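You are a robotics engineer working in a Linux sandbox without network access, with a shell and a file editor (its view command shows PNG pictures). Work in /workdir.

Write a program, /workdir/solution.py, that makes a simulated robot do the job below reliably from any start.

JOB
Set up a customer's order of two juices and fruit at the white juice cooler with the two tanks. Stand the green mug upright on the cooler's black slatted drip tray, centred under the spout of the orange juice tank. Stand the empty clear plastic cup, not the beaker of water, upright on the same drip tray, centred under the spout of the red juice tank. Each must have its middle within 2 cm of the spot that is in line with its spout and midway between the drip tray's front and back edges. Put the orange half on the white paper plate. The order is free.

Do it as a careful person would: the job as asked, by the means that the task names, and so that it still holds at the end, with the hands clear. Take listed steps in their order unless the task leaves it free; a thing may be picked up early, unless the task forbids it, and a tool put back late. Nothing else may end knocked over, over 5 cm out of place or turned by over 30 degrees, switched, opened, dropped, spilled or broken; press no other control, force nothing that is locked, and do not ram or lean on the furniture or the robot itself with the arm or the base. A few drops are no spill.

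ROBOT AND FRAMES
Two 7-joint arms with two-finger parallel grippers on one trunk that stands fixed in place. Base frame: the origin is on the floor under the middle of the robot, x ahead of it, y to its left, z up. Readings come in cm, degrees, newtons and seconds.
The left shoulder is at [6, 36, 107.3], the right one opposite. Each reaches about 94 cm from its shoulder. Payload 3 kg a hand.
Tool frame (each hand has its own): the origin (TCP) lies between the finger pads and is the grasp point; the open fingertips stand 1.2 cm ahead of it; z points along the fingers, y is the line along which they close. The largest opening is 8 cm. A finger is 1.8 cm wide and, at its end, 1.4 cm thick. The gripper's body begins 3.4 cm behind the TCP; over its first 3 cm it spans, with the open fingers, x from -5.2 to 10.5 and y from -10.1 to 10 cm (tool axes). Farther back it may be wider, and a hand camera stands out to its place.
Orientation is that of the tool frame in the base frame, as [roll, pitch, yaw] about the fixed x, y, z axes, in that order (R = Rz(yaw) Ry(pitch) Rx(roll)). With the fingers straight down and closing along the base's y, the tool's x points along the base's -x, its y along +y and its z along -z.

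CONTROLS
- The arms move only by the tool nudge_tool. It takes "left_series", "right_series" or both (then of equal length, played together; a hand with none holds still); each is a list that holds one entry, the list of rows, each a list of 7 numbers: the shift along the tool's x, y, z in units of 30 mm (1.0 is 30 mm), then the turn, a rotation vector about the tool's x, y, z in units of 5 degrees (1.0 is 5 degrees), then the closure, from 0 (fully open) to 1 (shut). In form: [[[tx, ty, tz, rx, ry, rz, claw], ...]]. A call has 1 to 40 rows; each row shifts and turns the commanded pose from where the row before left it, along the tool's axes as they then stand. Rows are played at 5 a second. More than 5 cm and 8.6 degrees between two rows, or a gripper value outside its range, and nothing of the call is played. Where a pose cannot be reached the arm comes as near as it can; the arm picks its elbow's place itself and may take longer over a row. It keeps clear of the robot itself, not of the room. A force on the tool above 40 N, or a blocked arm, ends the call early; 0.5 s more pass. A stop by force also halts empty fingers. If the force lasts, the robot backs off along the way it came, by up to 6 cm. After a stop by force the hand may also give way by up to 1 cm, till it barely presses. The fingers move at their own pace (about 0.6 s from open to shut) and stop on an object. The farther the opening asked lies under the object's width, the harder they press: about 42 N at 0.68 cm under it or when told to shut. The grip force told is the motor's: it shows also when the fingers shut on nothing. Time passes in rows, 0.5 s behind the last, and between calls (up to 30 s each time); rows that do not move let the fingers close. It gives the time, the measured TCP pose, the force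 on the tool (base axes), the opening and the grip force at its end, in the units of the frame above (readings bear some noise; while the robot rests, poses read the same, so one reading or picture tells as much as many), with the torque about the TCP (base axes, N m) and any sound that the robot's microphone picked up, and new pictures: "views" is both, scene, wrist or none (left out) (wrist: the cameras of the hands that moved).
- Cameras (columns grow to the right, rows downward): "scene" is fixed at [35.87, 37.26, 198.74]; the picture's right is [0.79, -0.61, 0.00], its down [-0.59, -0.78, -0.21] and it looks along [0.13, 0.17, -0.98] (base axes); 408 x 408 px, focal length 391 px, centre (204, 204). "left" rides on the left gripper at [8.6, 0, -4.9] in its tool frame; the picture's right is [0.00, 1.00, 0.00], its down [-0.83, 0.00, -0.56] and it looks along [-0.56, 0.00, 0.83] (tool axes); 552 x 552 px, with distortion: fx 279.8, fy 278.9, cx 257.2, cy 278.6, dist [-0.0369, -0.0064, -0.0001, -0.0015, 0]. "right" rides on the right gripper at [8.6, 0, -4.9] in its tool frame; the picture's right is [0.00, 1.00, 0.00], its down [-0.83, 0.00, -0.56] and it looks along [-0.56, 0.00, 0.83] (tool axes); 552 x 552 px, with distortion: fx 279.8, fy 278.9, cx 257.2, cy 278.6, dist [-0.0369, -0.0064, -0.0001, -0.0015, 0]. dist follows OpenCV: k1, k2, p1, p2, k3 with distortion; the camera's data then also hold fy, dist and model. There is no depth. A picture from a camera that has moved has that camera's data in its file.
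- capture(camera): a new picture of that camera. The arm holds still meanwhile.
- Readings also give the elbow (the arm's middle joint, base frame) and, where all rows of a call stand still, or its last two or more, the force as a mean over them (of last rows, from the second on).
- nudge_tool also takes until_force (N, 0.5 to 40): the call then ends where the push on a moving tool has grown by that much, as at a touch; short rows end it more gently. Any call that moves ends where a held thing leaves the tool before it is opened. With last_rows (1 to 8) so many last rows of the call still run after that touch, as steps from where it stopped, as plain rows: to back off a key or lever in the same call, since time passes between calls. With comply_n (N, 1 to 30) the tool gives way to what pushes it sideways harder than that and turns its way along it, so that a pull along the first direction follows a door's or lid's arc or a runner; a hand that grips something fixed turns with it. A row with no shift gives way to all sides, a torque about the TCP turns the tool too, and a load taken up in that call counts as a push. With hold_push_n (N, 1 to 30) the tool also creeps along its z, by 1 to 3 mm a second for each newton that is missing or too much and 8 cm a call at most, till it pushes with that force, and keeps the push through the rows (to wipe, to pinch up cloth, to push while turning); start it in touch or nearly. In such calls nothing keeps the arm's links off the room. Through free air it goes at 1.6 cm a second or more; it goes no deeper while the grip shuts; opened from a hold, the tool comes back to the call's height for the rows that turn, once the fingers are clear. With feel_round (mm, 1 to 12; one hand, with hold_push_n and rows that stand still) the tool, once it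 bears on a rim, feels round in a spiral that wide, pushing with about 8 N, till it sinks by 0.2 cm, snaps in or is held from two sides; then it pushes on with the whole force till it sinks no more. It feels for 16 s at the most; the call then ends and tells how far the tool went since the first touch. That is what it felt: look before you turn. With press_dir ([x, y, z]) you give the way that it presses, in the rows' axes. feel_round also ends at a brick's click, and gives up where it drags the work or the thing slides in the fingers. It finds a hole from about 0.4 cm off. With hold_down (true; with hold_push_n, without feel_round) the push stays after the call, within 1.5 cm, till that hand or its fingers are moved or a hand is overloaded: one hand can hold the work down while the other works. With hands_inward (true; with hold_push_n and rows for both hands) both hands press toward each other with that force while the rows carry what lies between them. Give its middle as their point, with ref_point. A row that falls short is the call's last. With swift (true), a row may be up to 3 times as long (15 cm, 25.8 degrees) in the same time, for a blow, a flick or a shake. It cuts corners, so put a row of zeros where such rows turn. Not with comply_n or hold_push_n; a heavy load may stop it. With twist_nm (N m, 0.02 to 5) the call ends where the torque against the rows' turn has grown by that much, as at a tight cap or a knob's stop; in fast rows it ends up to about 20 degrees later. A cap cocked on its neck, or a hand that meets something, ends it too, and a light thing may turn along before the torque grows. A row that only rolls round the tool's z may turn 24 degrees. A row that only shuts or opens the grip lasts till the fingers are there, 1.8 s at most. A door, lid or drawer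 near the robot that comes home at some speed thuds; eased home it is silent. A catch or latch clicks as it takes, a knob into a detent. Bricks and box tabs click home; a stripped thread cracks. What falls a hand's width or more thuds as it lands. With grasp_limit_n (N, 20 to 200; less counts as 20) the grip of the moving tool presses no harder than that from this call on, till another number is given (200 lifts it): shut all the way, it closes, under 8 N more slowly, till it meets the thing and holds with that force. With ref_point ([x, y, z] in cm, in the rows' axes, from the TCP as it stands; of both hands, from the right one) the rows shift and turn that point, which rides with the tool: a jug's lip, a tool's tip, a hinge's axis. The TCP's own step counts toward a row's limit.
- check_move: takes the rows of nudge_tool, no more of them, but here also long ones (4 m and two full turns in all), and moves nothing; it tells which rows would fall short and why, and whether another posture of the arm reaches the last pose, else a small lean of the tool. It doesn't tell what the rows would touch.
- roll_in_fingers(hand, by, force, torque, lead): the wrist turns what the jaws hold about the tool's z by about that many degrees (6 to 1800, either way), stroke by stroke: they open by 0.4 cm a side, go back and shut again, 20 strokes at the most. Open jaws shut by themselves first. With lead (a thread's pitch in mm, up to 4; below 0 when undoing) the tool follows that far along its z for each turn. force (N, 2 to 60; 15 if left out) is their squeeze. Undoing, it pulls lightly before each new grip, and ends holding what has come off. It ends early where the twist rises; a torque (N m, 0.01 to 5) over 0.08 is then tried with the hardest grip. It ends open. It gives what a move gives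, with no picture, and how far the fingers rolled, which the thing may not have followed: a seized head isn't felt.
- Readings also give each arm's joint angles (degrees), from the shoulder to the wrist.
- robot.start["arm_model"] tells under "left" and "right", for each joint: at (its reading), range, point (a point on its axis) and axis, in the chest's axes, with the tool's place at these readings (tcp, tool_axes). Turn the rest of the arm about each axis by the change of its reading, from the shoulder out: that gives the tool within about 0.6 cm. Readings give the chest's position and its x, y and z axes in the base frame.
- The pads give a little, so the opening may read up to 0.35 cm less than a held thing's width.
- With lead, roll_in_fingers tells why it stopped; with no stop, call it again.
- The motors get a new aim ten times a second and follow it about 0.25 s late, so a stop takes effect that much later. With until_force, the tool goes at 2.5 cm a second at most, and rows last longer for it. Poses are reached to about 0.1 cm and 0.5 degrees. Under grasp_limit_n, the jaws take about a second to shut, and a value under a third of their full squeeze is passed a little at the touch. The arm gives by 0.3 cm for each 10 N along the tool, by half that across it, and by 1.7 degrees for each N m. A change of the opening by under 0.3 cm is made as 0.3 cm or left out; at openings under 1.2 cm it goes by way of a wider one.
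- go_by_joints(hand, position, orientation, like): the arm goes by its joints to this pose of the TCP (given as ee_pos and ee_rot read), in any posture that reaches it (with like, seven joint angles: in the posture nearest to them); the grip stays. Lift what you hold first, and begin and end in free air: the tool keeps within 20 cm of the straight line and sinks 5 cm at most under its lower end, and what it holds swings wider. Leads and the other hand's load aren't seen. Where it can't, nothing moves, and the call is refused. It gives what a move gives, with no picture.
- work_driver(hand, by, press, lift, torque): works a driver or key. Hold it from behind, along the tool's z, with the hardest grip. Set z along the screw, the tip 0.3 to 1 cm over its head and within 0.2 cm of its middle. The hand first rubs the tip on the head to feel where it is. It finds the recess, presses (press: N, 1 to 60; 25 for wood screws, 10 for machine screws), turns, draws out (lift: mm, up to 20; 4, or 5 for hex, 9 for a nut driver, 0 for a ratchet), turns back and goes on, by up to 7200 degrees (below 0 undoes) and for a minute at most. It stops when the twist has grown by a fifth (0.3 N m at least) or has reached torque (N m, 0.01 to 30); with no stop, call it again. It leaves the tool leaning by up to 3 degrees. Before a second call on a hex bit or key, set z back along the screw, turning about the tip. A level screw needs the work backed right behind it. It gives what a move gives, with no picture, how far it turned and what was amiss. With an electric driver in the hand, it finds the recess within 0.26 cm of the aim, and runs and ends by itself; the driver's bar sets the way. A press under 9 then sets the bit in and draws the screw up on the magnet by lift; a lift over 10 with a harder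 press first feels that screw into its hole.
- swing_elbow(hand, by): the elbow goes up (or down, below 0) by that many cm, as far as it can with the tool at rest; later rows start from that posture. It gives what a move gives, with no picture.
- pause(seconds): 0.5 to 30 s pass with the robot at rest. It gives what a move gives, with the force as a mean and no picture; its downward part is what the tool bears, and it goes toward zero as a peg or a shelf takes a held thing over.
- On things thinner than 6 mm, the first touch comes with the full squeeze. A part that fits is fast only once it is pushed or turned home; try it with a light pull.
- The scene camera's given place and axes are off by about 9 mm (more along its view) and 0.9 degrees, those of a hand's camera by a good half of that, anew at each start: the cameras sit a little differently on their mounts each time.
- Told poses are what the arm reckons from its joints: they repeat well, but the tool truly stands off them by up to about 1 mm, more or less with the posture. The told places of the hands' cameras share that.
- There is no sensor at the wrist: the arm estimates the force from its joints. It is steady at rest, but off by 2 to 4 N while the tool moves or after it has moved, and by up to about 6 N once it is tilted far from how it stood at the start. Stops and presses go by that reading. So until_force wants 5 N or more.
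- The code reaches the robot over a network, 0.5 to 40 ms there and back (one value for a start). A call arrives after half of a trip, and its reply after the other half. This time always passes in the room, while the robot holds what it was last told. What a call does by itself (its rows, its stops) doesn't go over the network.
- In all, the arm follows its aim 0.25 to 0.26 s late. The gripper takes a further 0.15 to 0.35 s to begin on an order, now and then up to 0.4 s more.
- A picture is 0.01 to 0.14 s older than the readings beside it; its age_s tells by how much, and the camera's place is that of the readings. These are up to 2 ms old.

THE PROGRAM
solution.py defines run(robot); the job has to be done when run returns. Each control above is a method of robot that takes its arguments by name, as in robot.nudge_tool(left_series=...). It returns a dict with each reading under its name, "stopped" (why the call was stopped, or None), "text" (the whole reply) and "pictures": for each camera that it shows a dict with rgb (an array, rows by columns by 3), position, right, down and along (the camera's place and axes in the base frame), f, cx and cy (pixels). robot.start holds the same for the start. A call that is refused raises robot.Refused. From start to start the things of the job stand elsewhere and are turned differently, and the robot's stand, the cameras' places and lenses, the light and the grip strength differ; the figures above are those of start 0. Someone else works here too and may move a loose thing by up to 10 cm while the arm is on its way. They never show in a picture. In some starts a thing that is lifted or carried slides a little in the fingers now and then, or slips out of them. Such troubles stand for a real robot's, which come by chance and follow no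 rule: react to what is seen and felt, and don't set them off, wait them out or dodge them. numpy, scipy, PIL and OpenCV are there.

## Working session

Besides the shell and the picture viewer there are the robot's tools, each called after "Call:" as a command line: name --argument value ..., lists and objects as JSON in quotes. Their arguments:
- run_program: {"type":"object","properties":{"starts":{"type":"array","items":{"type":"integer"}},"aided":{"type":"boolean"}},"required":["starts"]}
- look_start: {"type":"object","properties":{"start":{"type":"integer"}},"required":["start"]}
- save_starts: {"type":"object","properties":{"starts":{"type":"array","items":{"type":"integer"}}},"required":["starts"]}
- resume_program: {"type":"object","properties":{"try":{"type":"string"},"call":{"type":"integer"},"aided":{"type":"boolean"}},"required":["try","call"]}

Start 0 reads:
time_s: 0.0
left_ee_pos: [19.24, 75.83, 109.97]
left_ee_rot: [-179.9, 0.0, -180.0]
left_ft_force: [0.0, 0.0, 0.0]
left_torque: [0.0, 0.0, 0.0]
left_width: 7.99
left_finger_force: 0.1
left_joint angles: [-57.8, -24.2, -12.6, 138.7, -5.6, 65.1, -66.9]
left_elbow: [1.51, 32.21, 139.41]
right_ee_pos: [58.98, 3.07, 114.69]
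right_ee_rot: [180.0, 0.0, -180.0]
right_ft_force: [0.0, 0.0, 0.0]
right_torque: [0.0, 0.0, 0.0]
right_width: 7.99
right_finger_force: 0.1
right_joint angles: [32.0, 18.4, 5.4, 82.8, -1.8, 78.9, 37.4]
right_elbow: [20.7, -25.88, 134.71]
chest position: [0.0, -0.0, 107.3]
chest axes: [[1.0, 0.0, 0.0], [0.0, 1.0, 0.0], [0.0, 0.0, 1.0]]
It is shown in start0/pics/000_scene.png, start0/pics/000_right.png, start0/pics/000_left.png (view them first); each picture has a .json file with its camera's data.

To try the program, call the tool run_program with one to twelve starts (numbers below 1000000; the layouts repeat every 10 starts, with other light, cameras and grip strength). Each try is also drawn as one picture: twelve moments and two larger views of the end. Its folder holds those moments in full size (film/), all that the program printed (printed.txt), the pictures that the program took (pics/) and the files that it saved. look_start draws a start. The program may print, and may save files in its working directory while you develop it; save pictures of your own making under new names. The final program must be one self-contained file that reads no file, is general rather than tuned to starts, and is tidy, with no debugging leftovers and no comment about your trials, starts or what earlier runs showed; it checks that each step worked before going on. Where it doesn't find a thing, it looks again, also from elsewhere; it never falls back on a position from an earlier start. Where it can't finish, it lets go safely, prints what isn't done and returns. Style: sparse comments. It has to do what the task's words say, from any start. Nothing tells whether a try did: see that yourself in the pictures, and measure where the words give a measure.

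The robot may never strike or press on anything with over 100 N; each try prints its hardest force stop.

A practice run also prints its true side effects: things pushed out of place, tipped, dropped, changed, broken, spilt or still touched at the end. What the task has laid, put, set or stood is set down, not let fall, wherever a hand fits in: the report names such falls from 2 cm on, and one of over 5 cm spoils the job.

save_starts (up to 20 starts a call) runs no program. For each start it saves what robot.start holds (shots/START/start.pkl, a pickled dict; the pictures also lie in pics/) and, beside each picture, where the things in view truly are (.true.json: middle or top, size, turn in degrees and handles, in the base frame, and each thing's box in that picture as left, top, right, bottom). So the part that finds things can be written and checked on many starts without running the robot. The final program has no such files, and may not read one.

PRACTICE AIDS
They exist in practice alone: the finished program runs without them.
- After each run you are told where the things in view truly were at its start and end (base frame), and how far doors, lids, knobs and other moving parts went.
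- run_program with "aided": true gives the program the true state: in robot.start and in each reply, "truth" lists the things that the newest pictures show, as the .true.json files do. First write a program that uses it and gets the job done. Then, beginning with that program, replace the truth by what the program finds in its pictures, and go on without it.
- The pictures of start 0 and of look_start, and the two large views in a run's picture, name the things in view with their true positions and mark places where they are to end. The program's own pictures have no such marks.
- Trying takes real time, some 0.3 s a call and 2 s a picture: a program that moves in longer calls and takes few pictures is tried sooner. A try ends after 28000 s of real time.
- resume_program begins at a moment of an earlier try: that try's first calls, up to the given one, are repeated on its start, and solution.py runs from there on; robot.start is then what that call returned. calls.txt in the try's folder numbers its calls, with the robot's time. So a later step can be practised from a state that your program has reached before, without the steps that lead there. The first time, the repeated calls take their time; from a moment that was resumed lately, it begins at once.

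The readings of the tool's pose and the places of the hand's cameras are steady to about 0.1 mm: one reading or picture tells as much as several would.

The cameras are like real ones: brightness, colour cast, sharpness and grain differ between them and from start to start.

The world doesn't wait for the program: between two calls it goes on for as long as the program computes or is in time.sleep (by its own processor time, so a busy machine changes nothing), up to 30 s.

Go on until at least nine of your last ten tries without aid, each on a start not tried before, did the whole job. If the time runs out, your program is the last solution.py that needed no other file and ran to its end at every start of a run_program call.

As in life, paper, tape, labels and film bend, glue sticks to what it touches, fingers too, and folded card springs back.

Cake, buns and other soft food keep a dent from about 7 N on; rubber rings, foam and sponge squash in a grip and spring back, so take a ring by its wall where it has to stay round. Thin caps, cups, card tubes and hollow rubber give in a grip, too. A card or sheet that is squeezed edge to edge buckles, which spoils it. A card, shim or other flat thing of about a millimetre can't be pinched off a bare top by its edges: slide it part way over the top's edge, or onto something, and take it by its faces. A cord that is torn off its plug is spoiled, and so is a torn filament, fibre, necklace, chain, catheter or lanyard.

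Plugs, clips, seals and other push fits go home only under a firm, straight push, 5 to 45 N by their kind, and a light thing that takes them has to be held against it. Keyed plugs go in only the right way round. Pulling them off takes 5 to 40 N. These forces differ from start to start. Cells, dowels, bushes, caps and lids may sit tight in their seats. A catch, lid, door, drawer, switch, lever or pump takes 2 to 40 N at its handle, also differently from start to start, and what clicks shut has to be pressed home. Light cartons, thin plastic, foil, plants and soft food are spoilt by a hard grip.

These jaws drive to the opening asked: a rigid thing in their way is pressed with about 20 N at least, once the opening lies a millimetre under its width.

```bash
cd /workdir; ls -laR . | head -50; for f in start0/pics/*.json; do echo $f; cat $f; echo; done; nproc; free -g; python3 -c "import cv2, scipy, numpy; print(cv2.__version__, scipy.__version__, numpy.__version__)"; pip list 2>/dev/null
```

```text
.:
total 16
drwxr-xr-x  4 agent agent 4096 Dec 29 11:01 .
drwxr-xr-x 22 root  root  4096 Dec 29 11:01 ..
drwxr-xr-x  2 agent agent 4096 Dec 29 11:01 pics
drwxr-xr-x  3 agent agent 4096 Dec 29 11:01 start0

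./pics:
total 8
drwxr-xr-x 2 agent agent 4096 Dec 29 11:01 .
drwxr-xr-x 4 agent agent 4096 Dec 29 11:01 ..

./start0:
total 12
drwxr-xr-x 3 agent agent 4096 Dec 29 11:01 .
drwxr-xr-x 4 agent agent 4096 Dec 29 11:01 ..
drwxr-xr-x 2 agent agent 4096 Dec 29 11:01 pics

./start0/pics:
total 1104
drwxr-xr-x 2 agent agent   4096 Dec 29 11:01 .
drwxr-xr-x 3 agent agent   4096 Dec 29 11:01 ..
-rw-r--r-- 1 agent agent    275 Jan  1  1970 000_left.json
-rw-r--r-- 1 agent agent 425428 Jan  1  1970 000_left.png
-rw-r--r-- 1 agent agent    272 Jan  1  1970 000_right.json
-rw-r--r-- 1 agent agent 424137 Jan  1  1970 000_right.png
-rw-r--r-- 1 agent agent    194 Jan  1  1970 000_scene.json
-rw-r--r-- 1 agent agent 257175 Jan  1  1970 000_scene.png
start0/pics/000_left.json
{"position": [10.74, 75.8, 114.85], "right": [-0.0019, 1.0, -0.0016], "down": [0.8262, 0.0025, 0.5633], "along": [0.5633, -0.0003, -0.8262], "f": 279.8, "cx": 257.2, "cy": 278.6, "fy": 278.9, "dist": [-0.0369, -0.0064, -0.0001, -0.0015, 0], "model": "radial", "age_s": 0.104}
start0/pics/000_right.json
{"position": [50.43, 3.05, 119.59], "right": [-0.0019, 1.0, -0.0011], "down": [0.826, 0.0021, 0.5637], "along": [0.5637, 0.0001, -0.826], "f": 279.8, "cx": 257.2, "cy": 278.6, "fy": 278.9, "dist": [-0.0369, -0.0064, -0.0001, -0.0015, 0], "model": "radial", "age_s": 0.069}
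start0/pics/000_scene.json
{"position": [35.87, 37.26, 198.74], "right": [0.7943, -0.6075, 0.0], "down": [-0.594, -0.7766, -0.2099], "along": [0.1275, 0.1667, -0.9777], "f": 391.1, "cx": 204.0, "cy": 204.0, "age_s": 0.09}
2
               total        used        free      shared  buff/cache   available
Mem:               3           0           3           0           0           3
Swap:              0           0           0
4.12.0 1.16.1 2.3.5
```

View /workdir/start0/pics/000_scene.png

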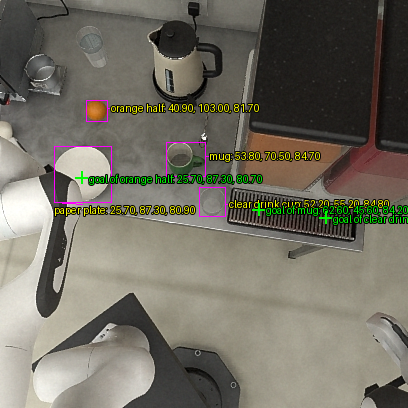

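View /workdir/start0/pics/000_right.png

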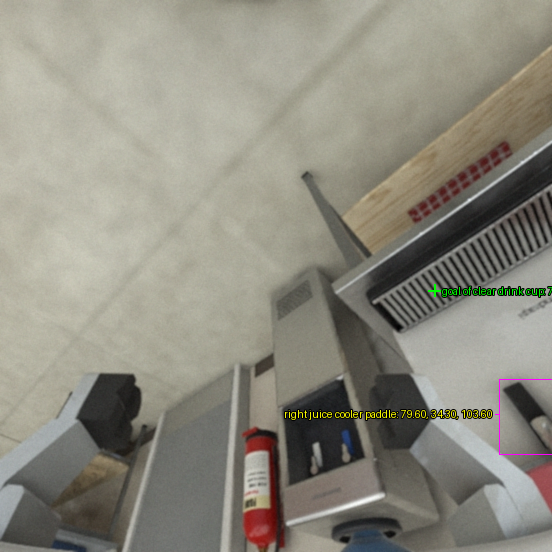

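View /workdir/start0/pics/000_left.png

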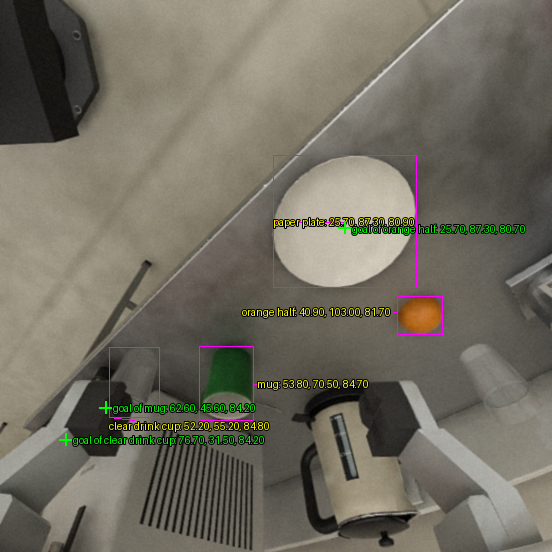

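Call:
save_starts --starts '[0,1,2,3,4,5,6,7,8,9,10,11,12,13,14,15,16,17,18,19]'

```text
shots/0: start.pkl, pics/000_scene.true.json, pics/000_right.true.json, pics/000_left.true.json
shots/1: start.pkl, pics/000_scene.true.json, pics/000_right.true.json, pics/000_left.true.json
shots/2: start.pkl, pics/000_scene.true.json, pics/000_right.true.json, pics/000_left.true.json
shots/3: start.pkl, pics/000_scene.true.json, pics/000_right.true.json, pics/000_left.true.json
shots/4: start.pkl, pics/000_scene.true.json, pics/000_right.true.json, pics/000_left.true.json
shots/5: start.pkl, pics/000_scene.true.json, pics/000_right.true.json, pics/000_left.true.json
shots/6: start.pkl, pics/000_scene.true.json, pics/000_right.true.json, pics/000_left.true.json
shots/7: start.pkl, pics/000_scene.true.json, pics/000_right.true.json, pics/000_left.true.json
shots/8: start.pkl, pics/000_scene.true.json, pics/000_right.true.json, pics/000_left.true.json
shots/9: start.pkl, pics/000_scene.true.json, pics/000_right.true.json, pics/000_left.true.json
shots/10: start.pkl, pics/000_scene.true.json, pics/000_right.true.json, pics/000_left.true.json
shots/11: start.pkl, pics/000_scene.true.json, pics/000_right.true.json, pics/000_left.true.json
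shots/12: start.pkl, pics/000_scene.true.json, pics/000_right.true.json, pics/000_left.true.json
shots/13: start.pkl, pics/000_scene.true.json, pics/000_right.true.json, pics/000_left.true.json
shots/14: start.pkl, pics/000_scene.true.json, pics/000_right.true.json, pics/000_left.true.json
shots/15: start.pkl, pics/000_scene.true.json, pics/000_right.true.json, pics/000_left.true.json
shots/16: start.pkl, pics/000_scene.true.json, pics/000_right.true.json, pics/000_left.true.json
shots/17: start.pkl, pics/000_scene.true.json, pics/000_right.true.json, pics/000_left.true.json
shots/18: start.pkl, pics/000_scene.true.json, pics/000_right.true.json, pics/000_left.true.json
shots/19: start.pkl, pics/000_scene.true.json, pics/000_right.true.json, pics/000_left.true.json
```

```bash
cd /workdir; ls -R shots/0; for f in shots/0/pics/*.true.json; do echo $f; cat $f; echo; done; python3 -c "
import pickle
d=pickle.load(open('shots/0/start.pkl','rb'))
for k,v in d.items():
    if k=='pictures':
        for c,p in v.items():
            print(c,{a:(b if a!='rgb' else b.shape) for a,b in p.items()})
    else: print(k,repr(v))
"
```

```text
shots/0:
pics
start.pkl

shots/0/pics:
000_left.json
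000_left.png
000_left.true.json
000_right.json
000_right.png
000_right.true.json
000_scene.json
000_scene.png
000_scene.true.json
shots/0/pics/000_left.true.json
{"time_s": 0.0, "things": [{"name": "mug", "centre": [53.8, 70.5, 84.7], "size": [11.6, 7.8, 9.5], "yaw": -45.0, "tilt": 0, "foot_top_z": [80.0, 89.5], "handles": [[57.6, 66.7, 85.5]], "box": [199, 346, 253, 420]}, {"name": "left juice cooler drip tray", "top": [62.6, 45.6, 84.2], "size": [15.0, 9.0], "yaw": -45.0}, {"name": "clear drink cup", "centre": [52.2, 55.2, 84.8], "size": [7.4, 7.2, 9.5], "yaw": 37.0, "tilt": 0, "foot_top_z": [80.0, 89.5], "box": [109, 347, 159, 417]}, {"name": "right juice cooler drip tray", "top": [76.7, 31.5, 84.2], "size": [15.0, 9.0], "yaw": -45.0}, {"name": "orange half", "centre": [40.9, 103.0, 81.7], "size": [6.8, 6.8, 3.4], "yaw": -91.0, "tilt": 0, "foot_top_z": [80.0, 83.4], "box": [397, 296, 442, 334]}, {"name": "paper plate", "centre": [25.7, 87.3, 80.9], "size": [18.0, 17.5, 1.8], "yaw": -85.0, "tilt": 0, "foot_top_z": [80.0, 81.8], "box": [273, 155, 416, 287]}, {"name": "right juice cooler paddle", "centre": [79.6, 34.3, 103.6], "handles": [[79.4, 34.2, 102.1]], "moves": "turns", "axis": [0.71, -0.71, 0.0], "pivot": [79.8, 34.5, 107.3], "now": -0.0, "shut_open": [0.0, 22.0]}]}
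shots/0/pics/000_right.true.json
{"time_s": 0.0, "things": [{"name": "mug", "centre": [53.8, 70.5, 84.7], "size": [11.6, 7.8, 9.5], "yaw": -45.0, "tilt": 0, "foot_top_z": [80.0, 89.5], "handles": [[57.6, 66.7, 85.5]]}, {"name": "left juice cooler drip tray", "top": [62.6, 45.6, 84.2], "size": [15.0, 9.0], "yaw": -45.0}, {"name": "clear drink cup", "centre": [52.2, 55.2, 84.8], "size": [7.4, 7.2, 9.5], "yaw": 37.0, "tilt": 0, "foot_top_z": [80.0, 89.5]}, {"name": "right juice cooler drip tray", "top": [76.7, 31.5, 84.2], "size": [15.0, 9.0], "yaw": -45.0}, {"name": "orange half", "centre": [40.9, 103.0, 81.7], "size": [6.8, 6.8, 3.4], "yaw": -91.0, "tilt": 0, "foot_top_z": [80.0, 83.4]}, {"name": "paper plate", "centre": [25.7, 87.3, 80.9], "size": [18.0, 17.5, 1.8], "yaw": -85.0, "tilt": 0, "foot_top_z": [80.0, 81.8]}, {"name": "right juice cooler paddle", "centre": [79.6, 34.3, 103.6], "handles": [[79.4, 34.2, 102.1]], "moves": "turns", "axis": [0.71, -0.71, 0.0], "pivot": [79.8, 34.5, 107.3], "now": -0.0, "shut_open": [0.0, 22.0], "box": [499, 379, 572, 454]}]}
shots/0/pics/000_scene.true.json
{"time_s": 0.0, "things": [{"name": "mug", "centre": [53.8, 70.5, 84.7], "size": [11.6, 7.8, 9.5], "yaw": -45.0, "tilt": 0, "foot_top_z": [80.0, 89.5], "handles": [[57.6, 66.7, 85.5]], "box": [166, 142, 205, 176]}, {"name": "left juice cooler drip tray", "top": [62.6, 45.6, 84.2], "size": [15.0, 9.0], "yaw": -45.0}, {"name": "clear drink cup", "centre": [52.2, 55.2, 84.8], "size": [7.4, 7.2, 9.5], "yaw": 37.0, "tilt": 0, "foot_top_z": [80.0, 89.5], "box": [199, 187, 225, 216]}, {"name": "right juice cooler drip tray", "top": [76.7, 31.5, 84.2], "size": [15.0, 9.0], "yaw": -45.0}, {"name": "orange half", "centre": [40.9, 103.0, 81.7], "size": [6.8, 6.8, 3.4], "yaw": -91.0, "tilt":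 0, "foot_top_z": [80.0, 83.4], "box": [86, 100, 107, 121]}, {"name": "paper plate", "centre": [25.7, 87.3, 80.9], "size": [18.0, 17.5, 1.8], "yaw": -85.0, "tilt": 0, "foot_top_z": [80.0, 81.8], "box": [54, 146, 111, 202]}, {"name": "right juice cooler paddle", "centre": [79.6, 34.3, 103.6], "handles": [[79.4, 34.2, 102.1]], "moves": "turns", "axis": [0.71, -0.71, 0.0], "pivot": [79.8, 34.5, 107.3], "now": -0.0, "shut_open": [0.0, 22.0]}]}
stopped None
text 'time_s: 0.0\nleft_ee_pos: [19.24, 75.83, 109.97]\nleft_ee_rot: [-179.9, 0.0, -180.0]\nleft_ft_force: [0.0, 0.0, 0.0]\nleft_torque: [0.0, 0.0, 0.0]\nleft_width: 7.99\nleft_finger_force: 0.1\nleft_joint angles: [-57.8, -24.2, -12.6, 138.7, -5.6, 65.1, -66.9]\nleft_elbow: [1.51, 32.21, 139.41]\nright_ee_pos: [58.98, 3.07, 114.69]\nright_ee_rot: [180.0, 0.0, -180.0]\nright_ft_force: [0.0, 0.0, 0.0]\nright_torque: [0.0, 0.0, 0.0]\nright_width: 7.99\nright_finger_force: 0.1\nright_joint angles: [32.0, 18.4, 5.4, 82.8, -1.8, 78.9, 37.4]\nright_elbow: [20.7, -25.88, 134.71]\nchest position: [0.0, -0.0, 107.3]\nchest axes: [[1.0, 0.0, 0.0], [0.0, 1.0, 0.0], [0.0, 0.0, 1.0]]'
time_s 0.0
left_ee_pos [19.24, 75.83, 109.97]
left_ee_rot [-179.9, 0.0, -180.0]
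left_ft_force [0.0, 0.0, 0.0]
left_torque [0.0, 0.0, 0.0]
left_width 7.99
left_finger_force 0.1
left_joint angles [-57.8, -24.2, -12.6, 138.7, -5.6, 65.1, -66.9]
left_elbow [1.51, 32.21, 139.41]
right_ee_pos [58.98, 3.07, 114.69]
right_ee_rot [180.0, 0.0, -180.0]
right_ft_force [0.0, 0.0, 0.0]
right_torque [0.0, 0.0, 0.0]
right_width 7.99
right_finger_force 0.1
right_joint angles [32.0, 18.4, 5.4, 82.8, -1.8, 78.9, 37.4]
right_elbow [20.7, -25.88, 134.71]
chest position [0.0, -0.0, 107.3]
chest axes [[1.0, 0.0, 0.0], [0.0, 1.0, 0.0], [0.0, 0.0, 1.0]]
scene {'position': array([ 35.87,  37.26, 198.74]), 'right': array([ 0.7943, -0.6075,  0.    ]), 'down': array([-0.594 , -0.7766, -0.2099]), 'along': array([ 0.1275,  0.1667, -0.9777]), 'f': 391.1, 'cx': 204.0, 'cy': 204.0, 'age_s': 0.09, 'rgb': (408, 408, 3)}
right {'position': array([ 50.43,   3.05, 119.59]), 'right': array([-0.0019,  1.    , -0.0011]), 'down': array([0.826 , 0.0021, 0.5637]), 'along': array([ 5.637e-01,  1.000e-04, -8.260e-01]), 'f': 279.8, 'cx': 257.2, 'cy': 278.6, 'fy': 278.9, 'dist': array([-0.0369, -0.0064, -0.0001, -0.0015,  0.    ]), 'model': 'radial', 'age_s': 0.069, 'rgb': (552, 552, 3)}
left {'position': array([ 10.74,  75.8 , 114.85]), 'right': array([-0.0019,  1.    , -0.0016]), 'down': array([0.8262, 0.0025, 0.5633]), 'along': array([ 5.633e-01, -3.000e-04, -8.262e-01]), 'f': 279.8, 'cx': 257.2, 'cy': 278.6, 'fy': 278.9, 'dist': array([-0.0369, -0.0064, -0.0001, -0.0015,  0.    ]), 'model': 'radial', 'age_s': 0.104, 'rgb': (552, 552, 3)}
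arm_model {'left': {'at': [-57.8, -24.17, -12.56, 138.72, -5.62, 65.09, -66.88], 'range': [[-164.0, 164.0], [-99.0, 99.0], [-164.0, 164.0], [6.0, 174.0], [-164.0, 164.0], [-33.0, 179.0], [-209.0, 119.0]], 'point': [[6.0, 36.0, 0.0], [6.0, 36.0, 0.0], [-0.9, 25.05, 28.83], [1.5, 32.22, 32.13], [15.77, 67.75, 23.37], [15.77, 67.75, 23.37], [19.22, 75.84, 12.66]], 'axis': [[0.0, 0.0, -1.0], [-0.8462, 0.5329, 0.0], [0.2182, 0.3465, -0.9123], [-0.9316, 0.3523, -0.089], [-0.3557, -0.8339, 0.422], [-0.9199, 0.3922, -0.0003], [0.0, 0.0009, 1.0]], 'slides': [False, False, False, False, False, False, False], 'tcp': [19.22, 75.83, 2.66], 'tool_axes': [[-1.0, -0.0004, 0.0], [-0.0004, 1.0, -0.0009], [0.0, -0.0009, -1.0]]}, 'right': {'at': [31.97, 18.37, 5.41, 82.84, -1.77, 78.86, 37.42], 'range': [[-164.0, 164.0], [-99.0, 99.0], [-164.0, 164.0], [6.0, 174.0], [-164.0, 164.0], [-33.0, 179.0], [-209.0, 119.0]], 'point': [[6.0, -36.0, 0.0], [6.0, -36.0, 0.0], [14.45, -30.73, 29.99], [20.65, -25.94, 27.4], [51.98, -2.27, 28.08], [51.98, -2.27, 28.08], [58.97, 3.08, 17.38]], 'axis': [[0.0, 0.0, 1.0], [-0.5294, 0.8484, 0.0], [0.2674, 0.1669, 0.949], [-0.603, 0.7972, 0.0297], [0.7791, 0.5965, -0.193], [-0.608, 0.7939, -0.0006], [0.0005, -0.0004, -1.0]], 'slides': [False, False, False, False, False, False, False], 'tcp': [58.98, 3.08, 7.38], 'tool_axes': [[-1.0, -0.0005, -0.0005], [-0.0005, 1.0, -0.0004], [0.0005, -0.0004, -1.0]]}}
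```

```bash
cd /workdir; mkdir -p dev; cat > dev/mont.py <<'E'
import pickle, cv2, numpy as np, sys
def load(s): return pickle.load(open(f'/workdir/shots/{s}/start.pkl','rb'))
def mont(ims, cols):
    h=max(i.shape[0] for i in ims); w=max(i.shape[1] for i in ims)
    rows=(len(ims)+cols-1)//cols
    M=np.zeros((rows*h,cols*w,3),np.uint8)
    for k,i in enumerate(ims):
        M[k//cols*h:k//cols*h+i.shape[0],k%cols*w:k%cols*w+i.shape[1]]=i
    return M
if __name__=='__main__':
    for cam in ['scene','left','right']:
        ims=[]
        for s in range(10):
            im=load(s)['pictures'][cam]['rgb'][...,::-1].copy()
            cv2.putText(im,str(s),(5,25),0,0.9,(0,0,255),2)
            ims.append(im)
        cv2.imwrite(f'/workdir/dev/m_{cam}.png',mont(ims,4))
E
python3 dev/mont.py
```

```text
(no output)
```

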